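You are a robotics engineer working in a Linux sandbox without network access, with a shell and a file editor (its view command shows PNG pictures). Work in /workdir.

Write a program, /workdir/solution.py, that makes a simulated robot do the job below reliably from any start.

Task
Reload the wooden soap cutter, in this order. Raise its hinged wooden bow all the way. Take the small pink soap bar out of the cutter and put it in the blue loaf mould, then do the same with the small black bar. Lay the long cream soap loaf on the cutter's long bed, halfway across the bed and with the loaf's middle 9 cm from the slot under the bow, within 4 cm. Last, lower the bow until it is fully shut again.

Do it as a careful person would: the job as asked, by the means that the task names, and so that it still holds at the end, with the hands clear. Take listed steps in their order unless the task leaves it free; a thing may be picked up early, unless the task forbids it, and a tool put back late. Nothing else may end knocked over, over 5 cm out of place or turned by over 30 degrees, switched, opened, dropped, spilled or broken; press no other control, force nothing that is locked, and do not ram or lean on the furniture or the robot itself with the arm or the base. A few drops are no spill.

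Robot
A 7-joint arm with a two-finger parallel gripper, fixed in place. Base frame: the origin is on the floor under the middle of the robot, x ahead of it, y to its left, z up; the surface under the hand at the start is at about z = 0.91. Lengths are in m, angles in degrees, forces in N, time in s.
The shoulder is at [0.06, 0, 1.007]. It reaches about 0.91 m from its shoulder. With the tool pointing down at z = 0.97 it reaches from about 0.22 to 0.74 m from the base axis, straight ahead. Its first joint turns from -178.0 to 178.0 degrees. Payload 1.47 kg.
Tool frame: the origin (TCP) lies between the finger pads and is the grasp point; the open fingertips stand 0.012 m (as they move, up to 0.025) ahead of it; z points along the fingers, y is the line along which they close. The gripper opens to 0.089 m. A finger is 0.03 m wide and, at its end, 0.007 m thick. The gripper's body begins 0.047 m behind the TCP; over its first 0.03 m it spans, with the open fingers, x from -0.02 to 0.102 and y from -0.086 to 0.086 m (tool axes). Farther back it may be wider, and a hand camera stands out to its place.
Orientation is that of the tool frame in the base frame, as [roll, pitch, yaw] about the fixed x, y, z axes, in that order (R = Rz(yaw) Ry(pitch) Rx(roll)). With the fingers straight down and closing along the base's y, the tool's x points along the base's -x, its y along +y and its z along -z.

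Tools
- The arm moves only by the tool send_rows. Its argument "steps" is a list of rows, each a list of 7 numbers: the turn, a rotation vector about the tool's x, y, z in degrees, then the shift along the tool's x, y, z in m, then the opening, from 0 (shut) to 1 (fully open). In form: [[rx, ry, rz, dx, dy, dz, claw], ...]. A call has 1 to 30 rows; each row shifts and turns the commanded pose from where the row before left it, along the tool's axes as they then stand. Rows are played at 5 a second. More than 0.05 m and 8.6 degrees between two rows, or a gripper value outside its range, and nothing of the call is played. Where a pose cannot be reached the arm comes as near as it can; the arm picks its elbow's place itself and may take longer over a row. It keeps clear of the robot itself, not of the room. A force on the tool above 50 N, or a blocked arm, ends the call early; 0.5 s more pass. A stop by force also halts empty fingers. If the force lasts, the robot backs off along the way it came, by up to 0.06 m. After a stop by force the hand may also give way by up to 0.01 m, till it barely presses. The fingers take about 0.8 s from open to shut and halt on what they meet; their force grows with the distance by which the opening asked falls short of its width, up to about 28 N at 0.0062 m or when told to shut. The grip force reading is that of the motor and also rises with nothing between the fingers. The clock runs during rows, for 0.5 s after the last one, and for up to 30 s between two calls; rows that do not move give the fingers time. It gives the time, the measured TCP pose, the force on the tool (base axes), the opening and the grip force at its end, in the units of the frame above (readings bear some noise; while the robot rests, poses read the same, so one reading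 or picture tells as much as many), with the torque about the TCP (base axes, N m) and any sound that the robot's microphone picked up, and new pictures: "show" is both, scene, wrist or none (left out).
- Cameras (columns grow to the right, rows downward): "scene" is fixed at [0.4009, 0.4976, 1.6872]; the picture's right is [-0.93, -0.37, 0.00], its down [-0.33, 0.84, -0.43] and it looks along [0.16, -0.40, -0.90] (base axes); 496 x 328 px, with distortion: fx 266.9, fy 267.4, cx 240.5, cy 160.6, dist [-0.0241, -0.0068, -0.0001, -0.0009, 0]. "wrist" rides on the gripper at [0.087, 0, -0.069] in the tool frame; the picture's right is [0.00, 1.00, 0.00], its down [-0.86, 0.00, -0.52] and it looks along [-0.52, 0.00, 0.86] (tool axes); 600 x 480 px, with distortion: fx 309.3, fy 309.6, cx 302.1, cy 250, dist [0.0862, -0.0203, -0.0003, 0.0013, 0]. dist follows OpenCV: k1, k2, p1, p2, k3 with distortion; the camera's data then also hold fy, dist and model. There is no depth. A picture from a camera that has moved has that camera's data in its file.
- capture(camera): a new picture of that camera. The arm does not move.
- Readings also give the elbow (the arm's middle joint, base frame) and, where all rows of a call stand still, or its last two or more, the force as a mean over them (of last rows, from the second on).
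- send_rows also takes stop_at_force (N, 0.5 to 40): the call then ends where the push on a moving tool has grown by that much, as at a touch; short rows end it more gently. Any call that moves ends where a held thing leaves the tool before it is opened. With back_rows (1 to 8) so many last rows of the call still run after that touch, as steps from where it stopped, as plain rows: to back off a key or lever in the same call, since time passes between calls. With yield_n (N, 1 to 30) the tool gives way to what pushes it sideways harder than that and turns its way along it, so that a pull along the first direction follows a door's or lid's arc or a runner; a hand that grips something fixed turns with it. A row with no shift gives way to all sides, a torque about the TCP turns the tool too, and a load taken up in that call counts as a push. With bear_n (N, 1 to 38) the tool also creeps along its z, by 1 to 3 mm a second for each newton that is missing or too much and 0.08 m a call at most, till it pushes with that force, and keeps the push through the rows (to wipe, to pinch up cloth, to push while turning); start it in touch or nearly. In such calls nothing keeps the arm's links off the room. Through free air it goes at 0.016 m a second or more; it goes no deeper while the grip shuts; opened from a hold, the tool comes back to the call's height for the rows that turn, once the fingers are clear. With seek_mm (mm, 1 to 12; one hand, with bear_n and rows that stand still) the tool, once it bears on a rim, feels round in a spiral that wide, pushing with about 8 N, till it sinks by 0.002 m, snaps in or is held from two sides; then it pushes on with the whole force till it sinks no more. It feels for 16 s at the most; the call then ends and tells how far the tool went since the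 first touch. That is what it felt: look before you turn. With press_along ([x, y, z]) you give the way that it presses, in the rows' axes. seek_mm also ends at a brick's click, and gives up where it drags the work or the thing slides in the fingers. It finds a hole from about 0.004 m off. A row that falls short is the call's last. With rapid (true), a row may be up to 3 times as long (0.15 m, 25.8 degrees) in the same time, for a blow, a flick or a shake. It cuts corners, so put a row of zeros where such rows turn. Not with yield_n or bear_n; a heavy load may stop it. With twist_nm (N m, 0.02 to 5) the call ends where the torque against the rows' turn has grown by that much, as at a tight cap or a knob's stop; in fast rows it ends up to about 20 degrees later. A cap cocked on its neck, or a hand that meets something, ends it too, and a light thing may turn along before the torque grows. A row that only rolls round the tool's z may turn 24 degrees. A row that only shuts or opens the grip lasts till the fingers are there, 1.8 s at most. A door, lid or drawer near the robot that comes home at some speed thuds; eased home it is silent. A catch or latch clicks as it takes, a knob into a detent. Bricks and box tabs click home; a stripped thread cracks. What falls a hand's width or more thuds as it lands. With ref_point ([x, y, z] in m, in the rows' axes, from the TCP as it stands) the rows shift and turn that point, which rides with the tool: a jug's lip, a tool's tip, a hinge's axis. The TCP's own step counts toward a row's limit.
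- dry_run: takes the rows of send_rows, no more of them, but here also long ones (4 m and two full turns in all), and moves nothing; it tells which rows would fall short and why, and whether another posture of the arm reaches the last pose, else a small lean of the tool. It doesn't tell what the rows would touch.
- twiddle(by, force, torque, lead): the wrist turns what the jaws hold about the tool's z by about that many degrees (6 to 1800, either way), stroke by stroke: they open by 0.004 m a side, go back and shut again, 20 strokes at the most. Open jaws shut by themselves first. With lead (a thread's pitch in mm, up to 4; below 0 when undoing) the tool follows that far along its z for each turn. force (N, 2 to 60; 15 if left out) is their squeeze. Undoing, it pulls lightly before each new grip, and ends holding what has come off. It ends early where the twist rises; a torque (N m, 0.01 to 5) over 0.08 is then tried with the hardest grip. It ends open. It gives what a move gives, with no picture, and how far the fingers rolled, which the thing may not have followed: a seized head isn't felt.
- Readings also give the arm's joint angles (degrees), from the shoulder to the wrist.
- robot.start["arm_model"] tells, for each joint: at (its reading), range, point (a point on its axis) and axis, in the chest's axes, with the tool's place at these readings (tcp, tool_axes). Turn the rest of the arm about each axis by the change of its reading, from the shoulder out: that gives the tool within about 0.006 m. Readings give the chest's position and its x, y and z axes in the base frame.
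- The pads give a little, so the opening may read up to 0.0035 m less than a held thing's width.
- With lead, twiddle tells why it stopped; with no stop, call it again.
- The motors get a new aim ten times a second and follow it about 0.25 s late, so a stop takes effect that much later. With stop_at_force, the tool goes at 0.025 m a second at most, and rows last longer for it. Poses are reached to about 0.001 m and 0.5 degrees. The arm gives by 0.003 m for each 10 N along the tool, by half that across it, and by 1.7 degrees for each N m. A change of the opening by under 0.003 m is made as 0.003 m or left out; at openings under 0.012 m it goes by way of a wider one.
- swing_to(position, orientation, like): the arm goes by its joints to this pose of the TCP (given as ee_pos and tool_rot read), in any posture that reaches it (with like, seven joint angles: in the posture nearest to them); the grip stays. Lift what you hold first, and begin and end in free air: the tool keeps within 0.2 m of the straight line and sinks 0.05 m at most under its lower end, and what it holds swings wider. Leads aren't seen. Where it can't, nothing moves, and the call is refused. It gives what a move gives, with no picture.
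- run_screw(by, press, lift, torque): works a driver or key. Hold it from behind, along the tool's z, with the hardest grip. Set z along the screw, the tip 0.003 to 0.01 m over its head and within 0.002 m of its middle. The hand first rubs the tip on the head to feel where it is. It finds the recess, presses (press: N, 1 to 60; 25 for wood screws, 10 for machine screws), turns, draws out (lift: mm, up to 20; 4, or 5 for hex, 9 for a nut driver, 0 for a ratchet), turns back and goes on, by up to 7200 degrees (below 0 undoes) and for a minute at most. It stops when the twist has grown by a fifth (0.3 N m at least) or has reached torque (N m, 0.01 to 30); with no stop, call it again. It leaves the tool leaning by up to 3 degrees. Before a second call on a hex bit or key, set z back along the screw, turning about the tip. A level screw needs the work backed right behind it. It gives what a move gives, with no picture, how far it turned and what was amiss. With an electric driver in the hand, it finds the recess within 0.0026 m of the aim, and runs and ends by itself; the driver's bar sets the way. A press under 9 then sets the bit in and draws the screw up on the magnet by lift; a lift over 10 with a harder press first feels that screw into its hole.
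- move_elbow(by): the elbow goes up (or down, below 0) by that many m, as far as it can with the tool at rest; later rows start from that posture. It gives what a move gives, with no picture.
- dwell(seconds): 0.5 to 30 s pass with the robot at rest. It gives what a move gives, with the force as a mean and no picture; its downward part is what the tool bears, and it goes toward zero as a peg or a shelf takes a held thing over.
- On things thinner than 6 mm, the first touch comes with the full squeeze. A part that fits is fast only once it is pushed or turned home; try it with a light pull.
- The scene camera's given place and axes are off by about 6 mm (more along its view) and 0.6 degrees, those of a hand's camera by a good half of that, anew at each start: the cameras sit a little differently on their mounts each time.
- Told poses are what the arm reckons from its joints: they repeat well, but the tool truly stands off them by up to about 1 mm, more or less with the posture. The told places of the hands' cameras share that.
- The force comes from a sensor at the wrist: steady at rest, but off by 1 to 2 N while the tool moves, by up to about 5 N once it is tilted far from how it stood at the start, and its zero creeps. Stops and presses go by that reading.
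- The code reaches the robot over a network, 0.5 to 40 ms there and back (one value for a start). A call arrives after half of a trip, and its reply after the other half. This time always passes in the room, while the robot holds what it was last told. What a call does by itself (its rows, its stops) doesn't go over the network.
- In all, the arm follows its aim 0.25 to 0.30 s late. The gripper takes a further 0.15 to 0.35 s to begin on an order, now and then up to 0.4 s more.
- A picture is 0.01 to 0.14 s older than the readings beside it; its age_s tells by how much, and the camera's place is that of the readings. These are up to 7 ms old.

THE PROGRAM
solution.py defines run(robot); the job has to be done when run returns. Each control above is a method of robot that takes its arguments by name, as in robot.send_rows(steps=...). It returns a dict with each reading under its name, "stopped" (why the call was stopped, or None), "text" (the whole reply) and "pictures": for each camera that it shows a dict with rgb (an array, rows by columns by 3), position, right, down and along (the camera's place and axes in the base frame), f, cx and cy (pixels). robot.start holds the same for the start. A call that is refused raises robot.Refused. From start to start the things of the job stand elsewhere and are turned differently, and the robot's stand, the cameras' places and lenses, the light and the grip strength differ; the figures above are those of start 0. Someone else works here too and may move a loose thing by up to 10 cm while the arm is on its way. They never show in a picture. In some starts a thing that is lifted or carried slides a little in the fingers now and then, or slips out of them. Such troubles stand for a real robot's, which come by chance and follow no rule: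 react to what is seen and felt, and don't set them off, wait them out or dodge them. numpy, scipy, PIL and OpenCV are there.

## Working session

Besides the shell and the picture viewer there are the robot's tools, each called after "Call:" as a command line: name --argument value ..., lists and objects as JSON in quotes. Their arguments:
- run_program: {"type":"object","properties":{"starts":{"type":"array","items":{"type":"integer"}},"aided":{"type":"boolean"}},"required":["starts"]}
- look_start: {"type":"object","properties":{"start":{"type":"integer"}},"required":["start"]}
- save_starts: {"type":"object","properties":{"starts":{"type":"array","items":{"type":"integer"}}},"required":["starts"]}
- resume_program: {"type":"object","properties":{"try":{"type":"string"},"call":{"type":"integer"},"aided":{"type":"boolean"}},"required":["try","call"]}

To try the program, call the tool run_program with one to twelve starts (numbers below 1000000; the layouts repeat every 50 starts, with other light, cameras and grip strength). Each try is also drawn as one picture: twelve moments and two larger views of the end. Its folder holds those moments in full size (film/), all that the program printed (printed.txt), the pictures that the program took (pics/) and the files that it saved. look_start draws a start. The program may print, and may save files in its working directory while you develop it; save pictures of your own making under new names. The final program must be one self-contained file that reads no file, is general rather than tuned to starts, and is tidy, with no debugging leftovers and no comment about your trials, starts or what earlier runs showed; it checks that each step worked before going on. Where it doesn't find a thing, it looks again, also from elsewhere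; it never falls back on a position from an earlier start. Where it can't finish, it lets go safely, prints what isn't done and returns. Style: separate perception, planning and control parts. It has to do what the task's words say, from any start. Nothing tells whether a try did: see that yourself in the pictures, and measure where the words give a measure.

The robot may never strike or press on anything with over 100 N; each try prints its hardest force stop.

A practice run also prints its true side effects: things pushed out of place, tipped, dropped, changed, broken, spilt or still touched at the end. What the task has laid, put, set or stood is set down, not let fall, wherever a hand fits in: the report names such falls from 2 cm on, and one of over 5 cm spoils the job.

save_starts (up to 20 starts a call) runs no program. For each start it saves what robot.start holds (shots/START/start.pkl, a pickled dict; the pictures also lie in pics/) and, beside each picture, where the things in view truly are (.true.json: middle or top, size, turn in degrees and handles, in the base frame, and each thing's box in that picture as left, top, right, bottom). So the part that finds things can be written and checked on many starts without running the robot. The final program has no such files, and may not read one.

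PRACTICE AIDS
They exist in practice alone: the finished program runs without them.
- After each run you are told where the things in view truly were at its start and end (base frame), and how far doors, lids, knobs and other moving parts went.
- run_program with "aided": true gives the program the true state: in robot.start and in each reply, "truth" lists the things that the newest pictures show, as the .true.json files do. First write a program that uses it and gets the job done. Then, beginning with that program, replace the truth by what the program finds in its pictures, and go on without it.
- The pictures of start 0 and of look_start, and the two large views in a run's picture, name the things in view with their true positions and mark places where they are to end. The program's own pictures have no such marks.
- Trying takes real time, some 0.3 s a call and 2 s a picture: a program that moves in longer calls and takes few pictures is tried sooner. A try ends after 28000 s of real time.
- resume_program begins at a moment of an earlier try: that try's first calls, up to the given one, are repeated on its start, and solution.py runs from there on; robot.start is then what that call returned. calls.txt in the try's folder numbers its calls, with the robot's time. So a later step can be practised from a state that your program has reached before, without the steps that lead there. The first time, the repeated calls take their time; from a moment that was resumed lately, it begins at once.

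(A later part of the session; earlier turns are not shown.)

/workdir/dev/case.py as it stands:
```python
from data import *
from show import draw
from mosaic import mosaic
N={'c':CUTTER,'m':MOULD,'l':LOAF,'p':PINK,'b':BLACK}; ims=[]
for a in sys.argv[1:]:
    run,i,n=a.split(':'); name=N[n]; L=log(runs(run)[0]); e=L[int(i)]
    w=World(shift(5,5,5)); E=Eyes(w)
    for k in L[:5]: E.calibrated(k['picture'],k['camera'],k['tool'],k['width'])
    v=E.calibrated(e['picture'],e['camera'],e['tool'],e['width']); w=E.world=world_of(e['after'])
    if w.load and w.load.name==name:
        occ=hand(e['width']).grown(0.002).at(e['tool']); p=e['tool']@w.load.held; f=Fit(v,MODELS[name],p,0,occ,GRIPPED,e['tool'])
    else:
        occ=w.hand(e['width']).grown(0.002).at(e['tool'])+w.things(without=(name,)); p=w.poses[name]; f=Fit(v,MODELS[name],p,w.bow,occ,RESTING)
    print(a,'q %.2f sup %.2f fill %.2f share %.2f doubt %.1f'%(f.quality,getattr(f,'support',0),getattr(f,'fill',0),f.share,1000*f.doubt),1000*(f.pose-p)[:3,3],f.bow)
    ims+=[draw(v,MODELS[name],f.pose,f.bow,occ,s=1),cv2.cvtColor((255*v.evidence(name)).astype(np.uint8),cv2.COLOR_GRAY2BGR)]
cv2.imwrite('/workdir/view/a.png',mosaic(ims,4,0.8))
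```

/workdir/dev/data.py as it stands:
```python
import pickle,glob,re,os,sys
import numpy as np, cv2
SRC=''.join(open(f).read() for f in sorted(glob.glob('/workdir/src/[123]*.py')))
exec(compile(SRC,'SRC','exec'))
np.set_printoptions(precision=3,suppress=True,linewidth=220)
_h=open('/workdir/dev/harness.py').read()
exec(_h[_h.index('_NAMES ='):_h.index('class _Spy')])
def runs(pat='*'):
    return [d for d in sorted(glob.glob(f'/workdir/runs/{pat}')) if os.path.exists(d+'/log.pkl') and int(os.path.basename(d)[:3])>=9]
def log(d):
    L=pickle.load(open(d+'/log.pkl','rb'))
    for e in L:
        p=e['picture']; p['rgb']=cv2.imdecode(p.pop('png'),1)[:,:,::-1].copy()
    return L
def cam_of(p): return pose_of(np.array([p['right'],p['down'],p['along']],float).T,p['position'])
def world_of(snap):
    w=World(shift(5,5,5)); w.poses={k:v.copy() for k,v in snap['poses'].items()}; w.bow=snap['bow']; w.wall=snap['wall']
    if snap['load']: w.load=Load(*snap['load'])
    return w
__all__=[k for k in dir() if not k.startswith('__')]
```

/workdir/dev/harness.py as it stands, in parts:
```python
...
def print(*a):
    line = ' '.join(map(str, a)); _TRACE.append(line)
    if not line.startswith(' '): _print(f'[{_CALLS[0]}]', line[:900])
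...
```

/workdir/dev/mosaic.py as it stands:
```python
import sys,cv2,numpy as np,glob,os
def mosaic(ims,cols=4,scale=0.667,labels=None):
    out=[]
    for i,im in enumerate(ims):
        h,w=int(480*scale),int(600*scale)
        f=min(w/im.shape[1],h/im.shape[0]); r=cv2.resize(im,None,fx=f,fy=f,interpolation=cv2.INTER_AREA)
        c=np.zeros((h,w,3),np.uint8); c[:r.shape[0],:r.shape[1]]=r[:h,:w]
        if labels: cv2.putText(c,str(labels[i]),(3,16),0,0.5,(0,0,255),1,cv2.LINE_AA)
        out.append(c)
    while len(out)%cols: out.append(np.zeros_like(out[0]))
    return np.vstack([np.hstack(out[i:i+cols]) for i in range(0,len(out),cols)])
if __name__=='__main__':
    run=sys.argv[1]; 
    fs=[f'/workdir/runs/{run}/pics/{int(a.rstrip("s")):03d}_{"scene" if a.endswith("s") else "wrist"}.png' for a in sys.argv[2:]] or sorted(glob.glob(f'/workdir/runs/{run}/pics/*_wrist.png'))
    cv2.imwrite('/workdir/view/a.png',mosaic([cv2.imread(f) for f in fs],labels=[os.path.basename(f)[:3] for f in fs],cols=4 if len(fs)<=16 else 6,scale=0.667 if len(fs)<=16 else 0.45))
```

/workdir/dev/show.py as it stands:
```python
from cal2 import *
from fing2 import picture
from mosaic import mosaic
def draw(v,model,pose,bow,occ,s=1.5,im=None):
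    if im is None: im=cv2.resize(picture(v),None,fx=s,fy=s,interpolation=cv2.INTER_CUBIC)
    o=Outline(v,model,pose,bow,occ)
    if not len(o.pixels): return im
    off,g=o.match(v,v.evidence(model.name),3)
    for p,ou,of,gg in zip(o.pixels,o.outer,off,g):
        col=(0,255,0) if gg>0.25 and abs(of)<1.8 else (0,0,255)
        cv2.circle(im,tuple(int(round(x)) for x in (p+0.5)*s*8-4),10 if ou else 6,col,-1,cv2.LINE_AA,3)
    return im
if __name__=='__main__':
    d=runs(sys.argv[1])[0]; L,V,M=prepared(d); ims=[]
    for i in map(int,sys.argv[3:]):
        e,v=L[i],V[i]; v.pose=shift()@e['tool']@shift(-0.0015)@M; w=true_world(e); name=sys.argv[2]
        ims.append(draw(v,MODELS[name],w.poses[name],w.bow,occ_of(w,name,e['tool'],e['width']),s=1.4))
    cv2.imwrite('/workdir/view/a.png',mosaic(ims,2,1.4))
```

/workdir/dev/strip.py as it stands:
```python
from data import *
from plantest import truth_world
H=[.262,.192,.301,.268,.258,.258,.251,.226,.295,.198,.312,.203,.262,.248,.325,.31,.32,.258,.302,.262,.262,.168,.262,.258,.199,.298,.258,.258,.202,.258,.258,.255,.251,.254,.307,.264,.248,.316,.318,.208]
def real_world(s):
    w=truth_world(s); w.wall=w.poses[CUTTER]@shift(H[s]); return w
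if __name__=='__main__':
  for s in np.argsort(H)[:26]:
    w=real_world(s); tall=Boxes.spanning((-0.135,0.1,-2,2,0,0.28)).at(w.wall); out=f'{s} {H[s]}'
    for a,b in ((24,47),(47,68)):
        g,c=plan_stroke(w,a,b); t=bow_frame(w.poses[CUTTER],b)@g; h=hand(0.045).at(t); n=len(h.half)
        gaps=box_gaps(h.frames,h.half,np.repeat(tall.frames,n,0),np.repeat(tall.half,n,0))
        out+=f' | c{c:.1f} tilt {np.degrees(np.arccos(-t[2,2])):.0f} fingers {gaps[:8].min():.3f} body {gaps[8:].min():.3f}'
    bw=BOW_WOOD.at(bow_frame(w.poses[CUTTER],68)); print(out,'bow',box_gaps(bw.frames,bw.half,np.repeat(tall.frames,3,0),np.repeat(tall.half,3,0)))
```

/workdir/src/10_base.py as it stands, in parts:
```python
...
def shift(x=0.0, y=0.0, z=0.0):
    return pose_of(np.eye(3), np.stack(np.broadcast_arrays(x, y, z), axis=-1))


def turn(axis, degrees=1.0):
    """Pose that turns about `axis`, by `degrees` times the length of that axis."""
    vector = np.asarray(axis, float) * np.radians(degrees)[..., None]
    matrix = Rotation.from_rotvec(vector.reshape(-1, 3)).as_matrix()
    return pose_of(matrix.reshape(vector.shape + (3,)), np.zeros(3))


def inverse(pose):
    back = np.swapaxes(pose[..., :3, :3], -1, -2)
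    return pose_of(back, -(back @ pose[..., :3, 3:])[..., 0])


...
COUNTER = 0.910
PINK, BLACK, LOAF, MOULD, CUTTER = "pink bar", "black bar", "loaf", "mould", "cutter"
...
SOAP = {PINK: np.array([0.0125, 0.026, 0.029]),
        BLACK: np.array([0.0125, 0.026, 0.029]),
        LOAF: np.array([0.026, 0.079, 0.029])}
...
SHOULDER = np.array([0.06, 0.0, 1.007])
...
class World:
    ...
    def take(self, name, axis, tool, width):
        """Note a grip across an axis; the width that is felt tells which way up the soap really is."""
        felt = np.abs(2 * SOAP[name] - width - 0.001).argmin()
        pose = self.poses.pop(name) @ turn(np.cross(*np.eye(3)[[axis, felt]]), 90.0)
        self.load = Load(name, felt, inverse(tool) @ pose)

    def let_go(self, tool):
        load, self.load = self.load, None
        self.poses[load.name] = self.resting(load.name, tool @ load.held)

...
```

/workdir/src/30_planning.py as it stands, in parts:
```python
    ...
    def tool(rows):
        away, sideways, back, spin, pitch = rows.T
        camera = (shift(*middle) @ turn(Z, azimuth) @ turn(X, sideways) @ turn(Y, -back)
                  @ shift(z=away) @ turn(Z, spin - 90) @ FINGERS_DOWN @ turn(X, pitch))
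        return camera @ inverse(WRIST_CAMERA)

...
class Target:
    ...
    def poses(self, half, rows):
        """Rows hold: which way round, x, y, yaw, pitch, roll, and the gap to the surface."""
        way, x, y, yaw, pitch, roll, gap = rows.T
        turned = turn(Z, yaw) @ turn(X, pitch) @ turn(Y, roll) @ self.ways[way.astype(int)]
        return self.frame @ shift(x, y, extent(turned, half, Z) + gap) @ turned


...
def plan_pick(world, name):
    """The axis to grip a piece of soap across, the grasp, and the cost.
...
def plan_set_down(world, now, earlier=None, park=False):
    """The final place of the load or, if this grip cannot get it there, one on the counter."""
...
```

```bash
cd /workdir/dev && python3 case.py 014_start7:28:b 014_start7:33:b; cat > far.py <<'E'
from strip import *
import time
for r in map(float,sys.argv[1:]):
    for yaw in (0,30,60,90):
        w=real_world(33); w.bow=68.0; az=81.0; w.poses.pop(LOAF)
        w.poses[MOULD]=shift(*SHOULDER[:2],COUNTER)@turn(Z,az+3)@shift(r)@turn(Z,yaw+90)
        out=f'r {r} yaw {yaw} wall gap {-(inverse(w.wall)@w.poses[MOULD])[0,3]:.2f}:'
        for n in (PINK,BLACK):
            axis,g,c=plan_pick(w,n)
            if g is None: out+=' none'; break
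            w.take(n,axis,g,2*SOAP[n][axis]); p=plan_set_down(w,shift(z=0.06)@g)
            out+=f' | {n} ax{axis} c{c:.0f} -> c{p.cost:.0f} gap {p.gap:.3f} y {p.row[2]:.3f} tilt {np.degrees(np.arccos(-p.tool[2,2])):.0f} parked {p.parked}'
            w.let_go(p.tool)
            if p.parked:
                axis,g,c=plan_pick(w,n); w.take(n,axis,g,2*SOAP[n][axis]); p=plan_set_down(w,shift(z=0.06)@g)
                out+=f' AGAIN ax{axis} c{c:.0f} -> c{p.cost:.0f} gap {p.gap:.3f} tilt {np.degrees(np.arccos(-p.tool[2,2])):.0f} parked {p.parked}'; w.let_go(p.tool)
        print(out,flush=True)
E
(python3 far.py 0.84 0.88 > /tmp/f1 &  python3 far.py 0.90 0.93 > /tmp/f2; wait; cat /tmp/f1 /tmp/f2); python3 - <<'E'
from strip import *
print(np.round(sorted(np.hypot(*(real_world(s).poses[MOULD][:2,3]-SHOULDER[:2])) for s in range(40)),2))
print(np.round(sorted(np.hypot(*(real_world(s).poses[LOAF][:2,3]-SHOULDER[:2])) for s in range(40)),2))
print(np.round(sorted(-(inverse(real_world(s).wall)@real_world(s).poses[MOULD])[0,3] for s in range(40)),2))
print(np.round(sorted(-(inverse(real_world(s).wall)@real_world(s).poses[LOAF])[0,3] for s in range(40)),2))
E
```

```text
014_start7:28:b q 0.77 sup 0.67 fill 0.97 share 0.55 doubt 3.9 [0.184 2.54  0.003] 67.88323392798739
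014_start7:33:b q 0.74 sup 0.63 fill 0.98 share 1.00 doubt 1.4 [0.061 0.002 0.013] 0.4163953055847454
r 0.84 yaw 0 wall gap 0.24: | pink bar ax0 c20 -> c16 gap 0.012 y 0.042 tilt 61 parked False | black bar ax0 c8 -> c7 gap 0.008 y -0.042 tilt 35 parked False
r 0.84 yaw 30 wall gap 0.24: | pink bar ax1 c14 -> c12 gap 0.010 y 0.023 tilt 69 parked False | black bar ax1 c9 -> c7 gap 0.010 y -0.037 tilt 51 parked False
r 0.84 yaw 60 wall gap 0.24: | pink bar ax1 c6 -> c4 gap 0.003 y 0.036 tilt 59 parked False | black bar ax1 c5 -> c2 gap 0.002 y -0.035 tilt 53 parked False
r 0.84 yaw 90 wall gap 0.24: | pink bar ax1 c4 -> c2 gap 0.000 y 0.035 tilt 51 parked False | black bar ax1 c5 -> c4 gap 0.001 y -0.037 tilt 46 parked False
r 0.88 yaw 0 wall gap 0.21: | pink bar ax0 c22 -> c18 gap 0.015 y 0.034 tilt 64 parked False | black bar ax0 c11 -> c7 gap 0.010 y -0.042 tilt 46 parked False
r 0.88 yaw 30 wall gap 0.21: | pink bar ax1 c0 -> c0 gap 0.000 y 0.112 tilt 17 parked True AGAIN ax0 c16 -> c13 gap 0.016 tilt 64 parked False | black bar ax1 c12 -> c10 gap 0.014 y -0.039 tilt 61 parked False
r 0.88 yaw 60 wall gap 0.21: | pink bar ax1 c12 -> c10 gap 0.012 y 0.029 tilt 69 parked False | black bar ax1 c7 -> c5 gap 0.009 y -0.035 tilt 63 parked False
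r 0.88 yaw 90 wall gap 0.21: | pink bar ax1 c7 -> c5 gap 0.006 y 0.035 tilt 59 parked False | black bar ax1 c8 -> c6 gap 0.009 y -0.036 tilt 58 parked False
r 0.9 yaw 0 wall gap 0.20: | pink bar ax0 c24 -> c21 gap 0.022 y 0.020 tilt 68 parked False | black bar ax0 c12 -> c9 gap 0.008 y -0.042 tilt 50 parked False
r 0.9 yaw 30 wall gap 0.20: | pink bar ax1 c0 -> c0 gap 0.000 y 0.112 tilt 17 parked True AGAIN ax0 c24 -> c21 gap 0.016 tilt 67 parked False | black bar ax1 c0 -> c0 gap 0.000 y 0.112 tilt 0 parked True AGAIN ax0 c15 -> c13 gap 0.015 tilt 55 parked False
r 0.9 yaw 60 wall gap 0.20: | pink bar ax1 c21 -> c17 gap 0.013 y 0.019 tilt 70 parked False | black bar ax1 c11 -> c9 gap 0.015 y -0.042 tilt 64 parked False
r 0.9 yaw 90 wall gap 0.20: | pink bar ax1 c9 -> c8 gap 0.013 y 0.035 tilt 67 parked False | black bar ax1 c10 -> c8 gap 0.013 y -0.032 tilt 65 parked False
r 0.93 yaw 0 wall gap 0.17: | pink bar ax1 c0 -> c0 gap 0.000 y 0.112 tilt 17 parked True AGAIN ax1 c0 -> c0 gap 0.000 tilt 0 parked True | black bar ax0 c22 -> c19 gap 0.011 y -0.027 tilt 69 parked False
r 0.93 yaw 30 wall gap 0.17: | pink bar ax1 c0 -> c0 gap 0.000 y 0.112 tilt 17 parked True AGAIN ax1 c0 -> c0 gap 0.000 tilt 0 parked True | black bar ax1 c0 -> c0 gap 0.000 y 0.028 tilt 0 parked True AGAIN ax0 c13 -> c12 gap 0.013 tilt 63 parked False
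r 0.93 yaw 60 wall gap 0.17: | pink bar ax1 c0 -> c0 gap 0.000 y 0.112 tilt 17 parked True AGAIN ax1 c0 -> c0 gap 0.000 tilt 0 parked True | black bar ax1 c19 -> c15 gap 0.018 y -0.038 tilt 70 parked False
r 0.93 yaw 90 wall gap 0.17: | pink bar ax1 c30 -> c27 gap 0.030 y 0.037 tilt 72 parked False | black bar ax1 c0 -> c0 gap 0.000 y 0.112 tilt 0 parked True AGAIN ax1 c0 -> c0 gap 0.000 tilt 0 parked True
[0.55 0.57 0.58 0.58 0.6  0.62 0.62 0.63 0.63 0.65 0.65 0.65 0.66 0.66 0.67 0.67 0.68 0.69 0.69 0.7  0.71 0.71 0.71 0.73 0.73 0.73 0.74 0.74 0.75 0.76 0.76 0.77 0.77 0.79 0.8  0.8  0.81 0.83 0.86
 0.86]
[0.27 0.32 0.33 0.35 0.36 0.37 0.4  0.4  0.4  0.41 0.42 0.43 0.43 0.43 0.43 0.45 0.46 0.46 0.46 0.47 0.48 0.48 0.49 0.5  0.51 0.51 0.52 0.52 0.53 0.54 0.54 0.54 0.54 0.54 0.57 0.58 0.6  0.62 0.68
 0.69]
[0.2  0.2  0.2  0.2  0.2  0.21 0.21 0.24 0.24 0.25 0.25 0.25 0.25 0.25 0.26 0.26 0.26 0.26 0.27 0.27 0.27 0.28 0.28 0.28 0.29 0.31 0.31 0.33 0.33 0.34 0.34 0.35 0.35 0.36 0.36 0.37 0.41 0.49 0.5
 0.54]
[0.39 0.4  0.43 0.46 0.47 0.48 0.48 0.49 0.5  0.51 0.52 0.52 0.53 0.53 0.53 0.53 0.54 0.54 0.54 0.54 0.54 0.54 0.55 0.55 0.55 0.55 0.55 0.56 0.56 0.56 0.56 0.56 0.56 0.56 0.56 0.57 0.57 0.58 0.59
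 0.59]
```

View /workdir/view/a.png

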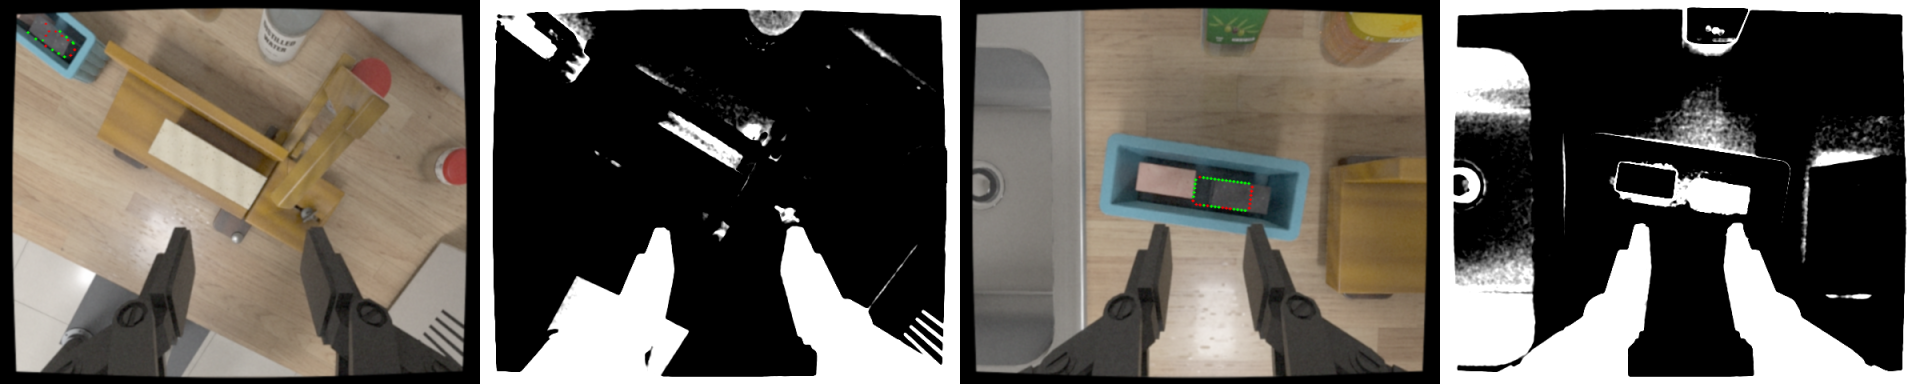

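Call:
run_program --starts '[19,20,22,23,25,26,27,30,31,32,34,35]' --aided true

```text
start 19: the program ran to its end; ended at 321 s after 147 calls; force stops 0; side effects: none; picture: runs/015_start19/film.png
truly, at the start (base frame, m): cutter bow middle [0.549, 0.073, 1.029], turned to -0.0 degrees (shut 0.0, open 68.0); pink clay soap bar middle [0.534, 0.13, 0.985], turned 180.0 degrees; silicone loaf mould middle [0.542, 0.429, 0.947], turned -157.0 degrees; charcoal soap bar middle [0.534, 0.21, 0.985], turned 180.0 degrees; oat soap loaf middle [0.335, 0.364, 0.939], turned -91.0 degrees; soap cutter bed top [0.534, 0.13, 0.956], turned -90.0 degrees; wing nut middle [0.553, -0.012, 0.964], turned to 0.0 degrees (shut 0.0, open 360.0); wooden soap cutter middle [0.545, 0.146, 0.968], turned -90.0 degrees; lid middle [0.8, 0.18, 1.177], turned -90.0 degrees
truly, at the end (base frame, m): cutter bow middle [0.549, 0.074, 1.029], turned to -0.0 degrees (shut 0.0, open 68.0); pink clay soap bar middle [0.576, 0.444, 0.946], turned -71.0 degrees; silicone loaf mould middle [0.542, 0.429, 0.947], turned -157.0 degrees; charcoal soap bar middle [0.511, 0.417, 0.945], turned 113.0 degrees; oat soap loaf middle [0.544, 0.167, 0.985], turned -90.0 degrees; soap cutter bed top [0.534, 0.13, 0.956], turned -90.0 degrees; wooden soap cutter middle [0.544, 0.147, 0.968], turned -90.0 degrees; wing nut middle [0.553, -0.012, 0.964], turned to 0.0 degrees (shut 0.0, open 360.0)
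truly, parts that move: cutter bow turns from 0 (shut) to 68 (open) degrees: -0 at the start, -0 to 68 on the way, -0 at the end; wing nut turns from 0 (shut) to 360 (open) degrees: 0 at the start, 0 to 0 on the way, 0 at the end; tap spout turns from 0 (shut) to 60 (open) degrees: 0 at the start, 0 to 0 on the way, 0 at the end; dial turns from 0 (shut) to 355 (open) degrees: 0 at the start, 0 to 0 on the way, 0 at the end; tap lever turns from 0 (shut) to 40 (open) degrees: -0 at the start, -0 to -0 on the way, -0 at the end
[146] The cutter is reloaded.

start 20: the program ran to its end; ended at 329 s after 154 calls; force stops 0; side effects: none; picture: runs/015_start20/film.png
truly, at the start (base frame, m): cutter bow middle [0.311, 0.466, 1.029], turned to -0.0 degrees (shut 0.0, open 68.0); pink clay soap bar middle [0.26, 0.495, 0.985], turned -135.0 degrees; silicone loaf mould middle [0.107, 0.773, 0.945], turned 52.0 degrees; charcoal soap bar middle [0.204, 0.552, 0.985], turned -135.0 degrees; oat soap loaf middle [0.07, 0.428, 0.939], turned 89.0 degrees; wing nut middle [0.374, 0.408, 0.964], turned to 0.0 degrees (shut 0.0, open 360.0); microwave door middle [0.609, -0.145, 1.051], turned to 0.0 degrees (shut 0.0, open 100.0)
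truly, at the end (base frame, m): cutter bow middle [0.311, 0.466, 1.029], turned to -0.0 degrees (shut 0.0, open 68.0); pink clay soap bar middle [0.128, 0.802, 0.944], turned -55.0 degrees; silicone loaf mould middle [0.107, 0.773, 0.945], turned 52.0 degrees; charcoal soap bar middle [0.089, 0.745, 0.944], turned -47.0 degrees; oat soap loaf middle [0.24, 0.529, 0.985], turned 136.0 degrees; wing nut middle [0.375, 0.409, 0.964], turned to 0.0 degrees (shut 0.0, open 360.0)
truly, parts that move: cutter bow turns from 0 (shut) to 68 (open) degrees: -0 at the start, -0 to 68 on the way, -0 at the end; wing nut turns from 0 (shut) to 360 (open) degrees: 0 at the start, 0 to 0 on the way, 0 at the end; microwave door turns from 0 (shut) to 100 (open) degrees: 0 at the start, 0 to 0 on the way, 0 at the end; dial turns from 0 (shut) to 355 (open) degrees: 0 at the start, 0 to 0 on the way, 0 at the end; tap lever turns from 0 (shut) to 40 (open) degrees: -0 at the start, -0 to -0 on the way, -0 at the end
[90] Trying again: the loaf is not where it was.
[153] The cutter is reloaded.

start 22: the program ran to its end; ended at 321 s after 147 calls; force stops 0; side effects: none; picture: runs/015_start22/film.png
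truly, at the start (base frame, m): cutter bow middle [0.549, 0.073, 1.029], turned to -0.0 degrees (shut 0.0, open 68.0); pink clay soap bar middle [0.534, 0.13, 0.985], turned 180.0 degrees; silicone loaf mould middle [0.584, 0.507, 0.947], turned -71.0 degrees; charcoal soap bar middle [0.534, 0.21, 0.985], turned 180.0 degrees; oat soap loaf middle [0.36, 0.518, 0.941], turned 53.0 degrees; soap cutter bed top [0.534, 0.13, 0.956], turned -90.0 degrees; wing nut middle [0.553, -0.012, 0.964], turned to 0.0 degrees (shut 0.0, open 360.0); wooden soap cutter middle [0.545, 0.146, 0.968], turned -90.0 degrees
truly, at the end (base frame, m): cutter bow middle [0.549, 0.073, 1.029], turned to -0.0 degrees (shut 0.0, open 68.0); pink clay soap bar middle [0.579, 0.542, 0.946], turned -161.0 degrees; silicone loaf mould middle [0.585, 0.506, 0.947], turned -71.0 degrees; charcoal soap bar middle [0.599, 0.474, 0.945], turned -161.0 degrees; oat soap loaf middle [0.544, 0.166, 0.985], turned 90.0 degrees; soap cutter bed top [0.534, 0.13, 0.956], turned -90.0 degrees; wooden soap cutter middle [0.545, 0.146, 0.968], turned -90.0 degrees; wing nut middle [0.553, -0.012, 0.964], turned to 0.0 degrees (shut 0.0, open 360.0)
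truly, parts that move: cutter bow turns from 0 (shut) to 68 (open) degrees: -0 at the start, -0 to 68 on the way, -0 at the end; wing nut turns from 0 (shut) to 360 (open) degrees: 0 at the start, 0 to 0 on the way, 0 at the end; tap spout turns from 0 (shut) to 60 (open) degrees: 0 at the start, 0 to 0 on the way, 0 at the end; tap lever turns from 0 (shut) to 40 (open) degrees: -0 at the start, -0 to -0 on the way, -0 at the end; dial turns from 0 (shut) to 355 (open) degrees: 0 at the start, 0 to 0 on the way, 0 at the end
[146] The cutter is reloaded.

start 23: the program ran to its end; ended at 308 s after 145 calls; force stops 0; side effects: none; picture: runs/015_start23/film.png
truly, at the start (base frame, m): cutter bow middle [0.549, 0.037, 1.029], turned to -0.0 degrees (shut 0.0, open 68.0); pink clay soap bar middle [0.534, 0.094, 0.985], turned 180.0 degrees; silicone loaf mould middle [0.479, 0.433, 0.945], turned 120.0 degrees; charcoal soap bar middle [0.534, 0.174, 0.985], turned 180.0 degrees; oat soap loaf middle [0.329, 0.502, 0.939], turned -83.0 degrees; soap cutter bed top [0.534, 0.094, 0.956], turned -90.0 degrees; wooden soap cutter middle [0.545, 0.11, 0.968], turned -90.0 degrees
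truly, at the end (base frame, m): cutter bow middle [0.549, 0.038, 1.029], turned to -0.0 degrees (shut 0.0, open 68.0); pink clay soap bar middle [0.466, 0.464, 0.944], turned -150.0 degrees; silicone loaf mould middle [0.48, 0.432, 0.945], turned 120.0 degrees; charcoal soap bar middle [0.493, 0.398, 0.944], turned -150.0 degrees; oat soap loaf middle [0.544, 0.131, 0.985], turned -91.0 degrees; soap cutter bed top [0.534, 0.094, 0.956], turned -90.0 degrees; wooden soap cutter middle [0.545, 0.11, 0.968], turned -90.0 degrees; wing nut middle [0.553, -0.048, 0.964], turned to 0.0 degrees (shut 0.0, open 360.0)
truly, parts that move: cutter bow turns from 0 (shut) to 68 (open) degrees: -0 at the start, -0 to 68 on the way, -0 at the end; wing nut turns from 0 (shut) to 360 (open) degrees: 0 at the start, 0 to 0 on the way, 0 at the end; dial turns from 0 (shut) to 355 (open) degrees: 0 at the start, 0 to 0 on the way, 0 at the end
[144] The cutter is reloaded.

start 25: the program ran to its end; ended at 318 s after 149 calls; force stops 0; side effects: none; picture: runs/015_start25/film.png
truly, at the start (base frame, m): cutter bow middle [0.396, 0.383, 1.029], turned to -0.0 degrees (shut 0.0, open 68.0); pink clay soap bar middle [0.346, 0.412, 0.985], turned -135.0 degrees; silicone loaf mould middle [0.193, 0.85, 0.947], turned -51.0 degrees; charcoal soap bar middle [0.289, 0.469, 0.985], turned -135.0 degrees; oat soap loaf middle [0.071, 0.537, 0.939], turned -124.0 degrees; soap cutter bed top [0.346, 0.412, 0.956], turned -45.0 degrees
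truly, at the end (base frame, m): cutter bow middle [0.396, 0.383, 1.029], turned to -0.0 degrees (shut 0.0, open 68.0); pink clay soap bar middle [0.172, 0.874, 0.946], turned -123.0 degrees; silicone loaf mould middle [0.193, 0.85, 0.947], turned -51.0 degrees; charcoal soap bar middle [0.215, 0.826, 0.945], turned -135.0 degrees; oat soap loaf middle [0.327, 0.446, 0.985], turned -46.0 degrees; soap cutter bed top [0.346, 0.413, 0.956], turned -45.0 degrees; wing nut middle [0.459, 0.325, 0.964], turned to 0.0 degrees (shut 0.0, open 360.0); wooden soap cutter middle [0.341, 0.432, 0.968], turned -45.0 degrees
truly, parts that move: cutter bow turns from 0 (shut) to 68 (open) degrees: -0 at the start, -0 to 68 on the way, -0 at the end; wing nut turns from 0 (shut) to 360 (open) degrees: 0 at the start, 0 to 0 on the way, 0 at the end; dial turns from 0 (shut) to 355 (open) degrees: 0 at the start, 0 to 0 on the way, 0 at the end; tap lever turns from 0 (shut) to 40 (open) degrees: -0 at the start, -0 to -0 on the way, -0 at the end; tap spout turns from 0 (shut) to 60 (open) degrees: 0 at the start, 0 to 0 on the way, 0 at the end
[148] The cutter is reloaded.

start 26: the program ran to its end; ended at 489 s after 239 calls; force stops 0; side effects: none; picture: runs/015_start26/film.png
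truly, at the start (base frame, m): cutter bow middle [0.45, 0.326, 1.029], turned to -0.0 degrees (shut 0.0, open 68.0); pink clay soap bar middle [0.399, 0.356, 0.985], turned -135.0 degrees; silicone loaf mould middle [0.155, 0.672, 0.945], turned -121.0 degrees; charcoal soap bar middle [0.343, 0.412, 0.985], turned -135.0 degrees; oat soap loaf middle [0.01, 0.479, 0.939], turned -47.0 degrees; soap cutter bed top [0.399, 0.356, 0.956], turned -45.0 degrees; wing nut middle [0.513, 0.269, 0.964], turned to 0.0 degrees (shut 0.0, open 360.0)
truly, at the end (base frame, m): cutter bow middle [0.539, 0.417, 1.059], turned to 67.6 degrees (shut 0.0, open 68.0); pink clay soap bar middle [0.174, 0.703, 0.944], turned -32.0 degrees; silicone loaf mould middle [0.155, 0.672, 0.945], turned -121.0 degrees; charcoal soap bar middle [0.136, 0.643, 0.944], turned 146.0 degrees; oat soap loaf middle [0.361, 0.439, 0.985], turned -45.0 degrees; soap cutter bed top [0.4, 0.357, 0.956], turned -45.0 degrees; wing nut middle [0.514, 0.27, 0.964], turned to 0.0 degrees (shut 0.0, open 360.0); wooden soap cutter middle [0.396, 0.376, 0.968], turned -45.0 degrees
truly, parts that move: cutter bow turns from 0 (shut) to 68 (open) degrees: -0 at the start, -0 to 67.7 on the way, 67.6 at the end; wing nut turns from 0 (shut) to 360 (open) degrees: 0 at the start, 0 to 0 on the way, 0 at the end; microwave door turns from 0 (shut) to 100 (open) degrees: 0 at the start, 0 to 0 on the way, 0 at the end; dial turns from 0 (shut) to 355 (open) degrees: 0 at the start, 0 to 0 on the way, 0 at the end; tap lever turns from 0 (shut) to 40 (open) degrees: -0 at the start, -0 to -0 on the way, -0 at the end
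[194] Trying again: the loaf cannot be gripped where it is.
[201] Trying again: the loaf cannot be gripped where it is.
[208] Trying again: the loaf cannot be gripped where it is.
[215] Trying again: the loaf cannot be gripped where it is.
[222] Trying again: the loaf cannot be gripped where it is.
[229] Trying again: the loaf cannot be gripped where it is.
[236] Trying again: the loaf cannot be gripped where it is.
[238] Stopped, as the loaf cannot be gripped where it is. Not done: move the loaf to the cutter; shut the bow.

start 27: the program ran to its end; ended at 330 s after 156 calls; force stops 0; side effects: none; picture: runs/015_start27/film.png
truly, at the start (base frame, m): cutter bow middle [0.451, 0.396, 1.029], turned to -0.0 degrees (shut 0.0, open 68.0); pink clay soap bar middle [0.4, 0.426, 0.985], turned -135.0 degrees; silicone loaf mould middle [-0.004, 0.576, 0.945], turned 27.0 degrees; charcoal soap bar middle [0.344, 0.482, 0.985], turned -135.0 degrees; oat soap loaf middle [0.104, 0.443, 0.939], turned -80.0 degrees; soap cutter bed top [0.4, 0.426, 0.956], turned -45.0 degrees
truly, at the end (base frame, m): cutter bow middle [0.452, 0.399, 1.029], turned to -0.0 degrees (shut 0.0, open 68.0); pink clay soap bar middle [0.025, 0.593, 0.944], turned -63.0 degrees; silicone loaf mould middle [-0.005, 0.575, 0.945], turned 27.0 degrees; charcoal soap bar middle [-0.037, 0.559, 0.944], turned -64.0 degrees; oat soap loaf middle [0.382, 0.46, 0.985], turned -44.0 degrees; soap cutter bed top [0.401, 0.428, 0.956], turned -44.0 degrees; wing nut middle [0.516, 0.342, 0.964], turned to 0.0 degrees (shut 0.0, open 360.0); wooden soap cutter middle [0.397, 0.447, 0.968], turned -44.0 degrees
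truly, parts that move: cutter bow turns from 0 (shut) to 68 (open) degrees: -0 at the start, -0 to 67.7 on the way, -0 at the end; wing nut turns from 0 (shut) to 360 (open) degrees: 0 at the start, 0 to 0 on the way, 0 at the end; dial turns from 0 (shut) to 355 (open) degrees: 0 at the start, 0 to 0 on the way, 0 at the end
[155] The cutter is reloaded.

start 30: the program ran to its end; ended at 345 s after 159 calls; force stops 0; side effects: none; picture: runs/015_start30/film.png
truly, at the start (base frame, m): cutter bow middle [0.599, 0.081, 1.029], turned to -0.0 degrees (shut 0.0, open 68.0); pink clay soap bar middle [0.584, 0.138, 0.985], turned 180.0 degrees; silicone loaf mould middle [0.686, 0.431, 0.945], turned -12.0 degrees; charcoal soap bar middle [0.584, 0.218, 0.985], turned 180.0 degrees; oat soap loaf middle [0.355, 0.427, 0.939], turned 90.0 degrees; soap cutter bed top [0.584, 0.138, 0.956], turned -90.0 degrees
truly, at the end (base frame, m): cutter bow middle [0.6, 0.081, 1.029], turned to -0.0 degrees (shut 0.0, open 68.0); pink clay soap bar middle [0.72, 0.425, 0.944], turned -106.0 degrees; silicone loaf mould middle [0.686, 0.431, 0.945], turned -12.0 degrees; charcoal soap bar middle [0.655, 0.433, 0.944], turned -107.0 degrees; oat soap loaf middle [0.595, 0.175, 0.985], turned 91.0 degrees; soap cutter bed top [0.585, 0.137, 0.956], turned -90.0 degrees; wooden soap cutter middle [0.595, 0.154, 0.968], turned -90.0 degrees
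truly, parts that move: cutter bow turns from 0 (shut) to 68 (open) degrees: -0 at the start, -0 to 68 on the way, -0 at the end; wing nut turns from 0 (shut) to 360 (open) degrees: 0 at the start, 0 to 0 on the way, 0 at the end; tap lever turns from 0 (shut) to 40 (open) degrees: -0 at the start, -0 to -0 on the way, -0 at the end; tap spout turns from 0 (shut) to 60 (open) degrees: 0 at the start, 0 to 0 on the way, 0 at the end; dial turns from 0 (shut) to 355 (open) degrees: 0 at the start, 0 to 0 on the way, 0 at the end
[54] Trying again: the pink bar slipped out of the fingers.
[158] The cutter is reloaded.

start 31: the program ran to its end; ended at 313 s after 146 calls; force stops 0; side effects: none; picture: runs/015_start31/film.png
truly, at the start (base frame, m): cutter bow middle [0.328, 0.448, 1.029], turned to -0.0 degrees (shut 0.0, open 68.0); pink clay soap bar middle [0.278, 0.477, 0.985], turned -135.0 degrees; silicone loaf mould middle [0.129, 0.765, 0.945], turned 17.0 degrees; charcoal soap bar middle [0.221, 0.534, 0.985], turned -135.0 degrees; oat soap loaf middle [0.078, 0.397, 0.939], turned 94.0 degrees; soap cutter bed top [0.278, 0.477, 0.956], turned -45.0 degrees; wing nut middle [0.392, 0.39, 0.964], turned to 0.0 degrees (shut 0.0, open 360.0); wooden soap cutter middle [0.274, 0.496, 0.968], turned -45.0 degrees
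truly, at the end (base frame, m): cutter bow middle [0.328, 0.448, 1.029], turned to -0.0 degrees (shut 0.0, open 68.0); pink clay soap bar middle [0.168, 0.774, 0.944], turned -76.0 degrees; silicone loaf mould middle [0.129, 0.765, 0.945], turned 17.0 degrees; charcoal soap bar middle [0.098, 0.749, 0.944], turned -76.0 degrees; oat soap loaf middle [0.26, 0.511, 0.985], turned 135.0 degrees; wing nut middle [0.392, 0.39, 0.964], turned to 0.0 degrees (shut 0.0, open 360.0)
truly, parts that move: cutter bow turns from 0 (shut) to 68 (open) degrees: -0 at the start, -0 to 68 on the way, -0 at the end; wing nut turns from 0 (shut) to 360 (open) degrees: 0 at the start, 0 to 0 on the way, 0 at the end; tap lever turns from 0 (shut) to 40 (open) degrees: -0 at the start, -0 to -0 on the way, -0 at the end; tap spout turns from 0 (shut) to 60 (open) degrees: 0 at the start, 0 to 0 on the way, 0 at the end; dial turns from 0 (shut) to 355 (open) degrees: 0 at the start, 0 to 0 on the way, 0 at the end
[145] The cutter is reloaded.

start 32: the program ran to its end; ended at 316 s after 150 calls; force stops 0; side effects: none; picture: runs/015_start32/film.png
truly, at the start (base frame, m): cutter bow middle [0.354, 0.423, 1.029], turned to -0.0 degrees (shut 0.0, open 68.0); pink clay soap bar middle [0.303, 0.452, 0.985], turned -135.0 degrees; silicone loaf mould middle [0.157, 0.796, 0.947], turned 44.0 degrees; charcoal soap bar middle [0.247, 0.508, 0.985], turned -135.0 degrees; oat soap loaf middle [0.064, 0.41, 0.939], turned 85.0 degrees; soap cutter bed top [0.303, 0.452, 0.956], turned -45.0 degrees
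truly, at the end (base frame, m): cutter bow middle [0.354, 0.423, 1.029], turned to -0.0 degrees (shut 0.0, open 68.0); pink clay soap bar middle [0.189, 0.816, 0.945], turned -40.0 degrees; silicone loaf mould middle [0.156, 0.794, 0.947], turned 44.0 degrees; charcoal soap bar middle [0.133, 0.768, 0.945], turned -52.0 degrees; oat soap loaf middle [0.285, 0.485, 0.985], turned 136.0 degrees; wing nut middle [0.417, 0.365, 0.964], turned to 0.0 degrees (shut 0.0, open 360.0); wooden soap cutter middle [0.299, 0.471, 0.968], turned -45.0 degrees
truly, parts that move: cutter bow turns from 0 (shut) to 68 (open) degrees: -0 at the start, -0 to 68 on the way, -0 at the end; wing nut turns from 0 (shut) to 360 (open) degrees: 0 at the start, 0 to 0 on the way, 0 at the end; tap lever turns from 0 (shut) to 40 (open) degrees: -0 at the start, -0 to -0 on the way, -0 at the end; tap spout turns from 0 (shut) to 60 (open) degrees: 0 at the start, 0 to 0 on the way, 0 at the end; dial turns from 0 (shut) to 355 (open) degrees: 0 at the start, 0 to 0 on the way, 0 at the end
[149] The cutter is reloaded.

start 34: the program ran to its end; ended at 314 s after 148 calls; force stops 0; side effects: none; picture: runs/015_start34/film.png
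truly, at the start (base frame, m): cutter bow middle [0.444, -0.012, 1.029], turned to -0.0 degrees (shut 0.0, open 68.0); pink clay soap bar middle [0.428, 0.046, 0.985], turned -180.0 degrees; silicone loaf mould middle [0.499, 0.385, 0.945], turned 17.0 degrees; charcoal soap bar middle [0.428, 0.126, 0.985], turned 180.0 degrees; oat soap loaf middle [0.302, 0.355, 0.939], turned 87.0 degrees; soap cutter bed top [0.428, 0.044, 0.956], turned -89.0 degrees
truly, at the end (base frame, m): cutter bow middle [0.443, -0.012, 1.029], turned to -0.0 degrees (shut 0.0, open 68.0); pink clay soap bar middle [0.533, 0.394, 0.944], turned -75.0 degrees; silicone loaf mould middle [0.499, 0.384, 0.945], turned 17.0 degrees; charcoal soap bar middle [0.464, 0.376, 0.944], turned 106.0 degrees; oat soap loaf middle [0.439, 0.083, 0.985], turned 90.0 degrees; wooden soap cutter middle [0.438, 0.061, 0.968], turned -90.0 degrees; lid middle [0.75, 0.23, 1.177], turned -90.0 degrees; wing nut middle [0.448, -0.097, 0.964], turned to 0.0 degrees (shut 0.0, open 360.0)
truly, parts that move: cutter bow turns from 0 (shut) to 68 (open) degrees: -0 at the start, -0 to 68 on the way, -0 at the end; wing nut turns from 0 (shut) to 360 (open) degrees: 0 at the start, 0 to 0 on the way, 0 at the end; dial turns from 0 (shut) to 355 (open) degrees: 0 at the start, 0 to 0 on the way, 0 at the end
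[147] The cutter is reloaded.

start 35: the program ran to its end; ended at 316 s after 144 calls; force stops 0; side effects: none; picture: runs/015_start35/film.png
truly, at the start (base frame, m): cutter bow middle [0.44, 0.407, 1.029], turned to -0.0 degrees (shut 0.0, open 68.0); pink clay soap bar middle [0.39, 0.436, 0.985], turned -135.0 degrees; silicone loaf mould middle [0.197, 0.801, 0.945], turned -147.0 degrees; charcoal soap bar middle [0.333, 0.493, 0.985], turned -135.0 degrees; oat soap loaf middle [0.133, 0.413, 0.939], turned -131.0 degrees; soap cutter bed top [0.39, 0.436, 0.956], turned -45.0 degrees; wooden soap cutter middle [0.385, 0.455, 0.968], turned -45.0 degrees; wing nut middle [0.503, 0.349, 0.964], turned to 0.0 degrees (shut 0.0, open 360.0); lid middle [0.474, 0.728, 1.177], turned -45.0 degrees
truly, at the end (base frame, m): cutter bow middle [0.44, 0.407, 1.029], turned to -0.0 degrees (shut 0.0, open 68.0); pink clay soap bar middle [0.229, 0.824, 0.944], turned -64.0 degrees; silicone loaf mould middle [0.197, 0.801, 0.945], turned -147.0 degrees; charcoal soap bar middle [0.167, 0.787, 0.944], turned -57.0 degrees; oat soap loaf middle [0.37, 0.471, 0.985], turned -45.0 degrees; soap cutter bed top [0.39, 0.436, 0.956], turned -45.0 degrees; wing nut middle [0.504, 0.349, 0.964], turned to 0.0 degrees (shut 0.0, open 360.0); wooden soap cutter middle [0.385, 0.455, 0.968], turned -45.0 degrees
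truly, parts that move: cutter bow turns from 0 (shut) to 68 (open) degrees: -0 at the start, -0 to 68 on the way, -0 at the end; wing nut turns from 0 (shut) to 360 (open) degrees: 0 at the start, 0 to 0 on the way, 0 at the end; dial turns from 0 (shut) to 355 (open) degrees: 0 at the start, 0 to 0 on the way, 0 at the end; tap lever turns from 0 (shut) to 40 (open) degrees: -0 at the start, -0 to -0 on the way, -0 at the end; tap spout turns from 0 (shut) to 60 (open) degrees: 0 at the start, 0 to 0 on the way, 0 at the end
[143] The cutter is reloaded.
```

```bash
cd /workdir && ls && ls runs | tail -20 && wc -l src/*.py && cat dev/tr.sh
```

```text
dev
pics
runs
shots
solution.py
src
src_v1
start0
view
014_start15
014_start16
014_start2
014_start4
014_start5
014_start6
014_start7
014_start9
015_start19
015_start20
015_start22
015_start23
015_start25
015_start26
015_start27
015_start30
015_start31
015_start32
015_start34
015_start35
  355 src/10_base.py
  440 src/20_perception.py
  384 src/30_planning.py
   71 src/40_control.py
  253 src/50_job.py
 1503 total
#!/bin/bash
# tr.sh run from to
awk -v a=$2 -v b=$3 '{n=$1+0; if(n>0) c=n; if(c>=a && c<=b) print}' /workdir/runs/$1/trace.txt | grep -v "plan_route.*cost 0\.\| _stand_still<grip" | sed 's/the force on the tool changed.*//; s/ cpu 0.0//' | cut -c1-${4:-260}
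```

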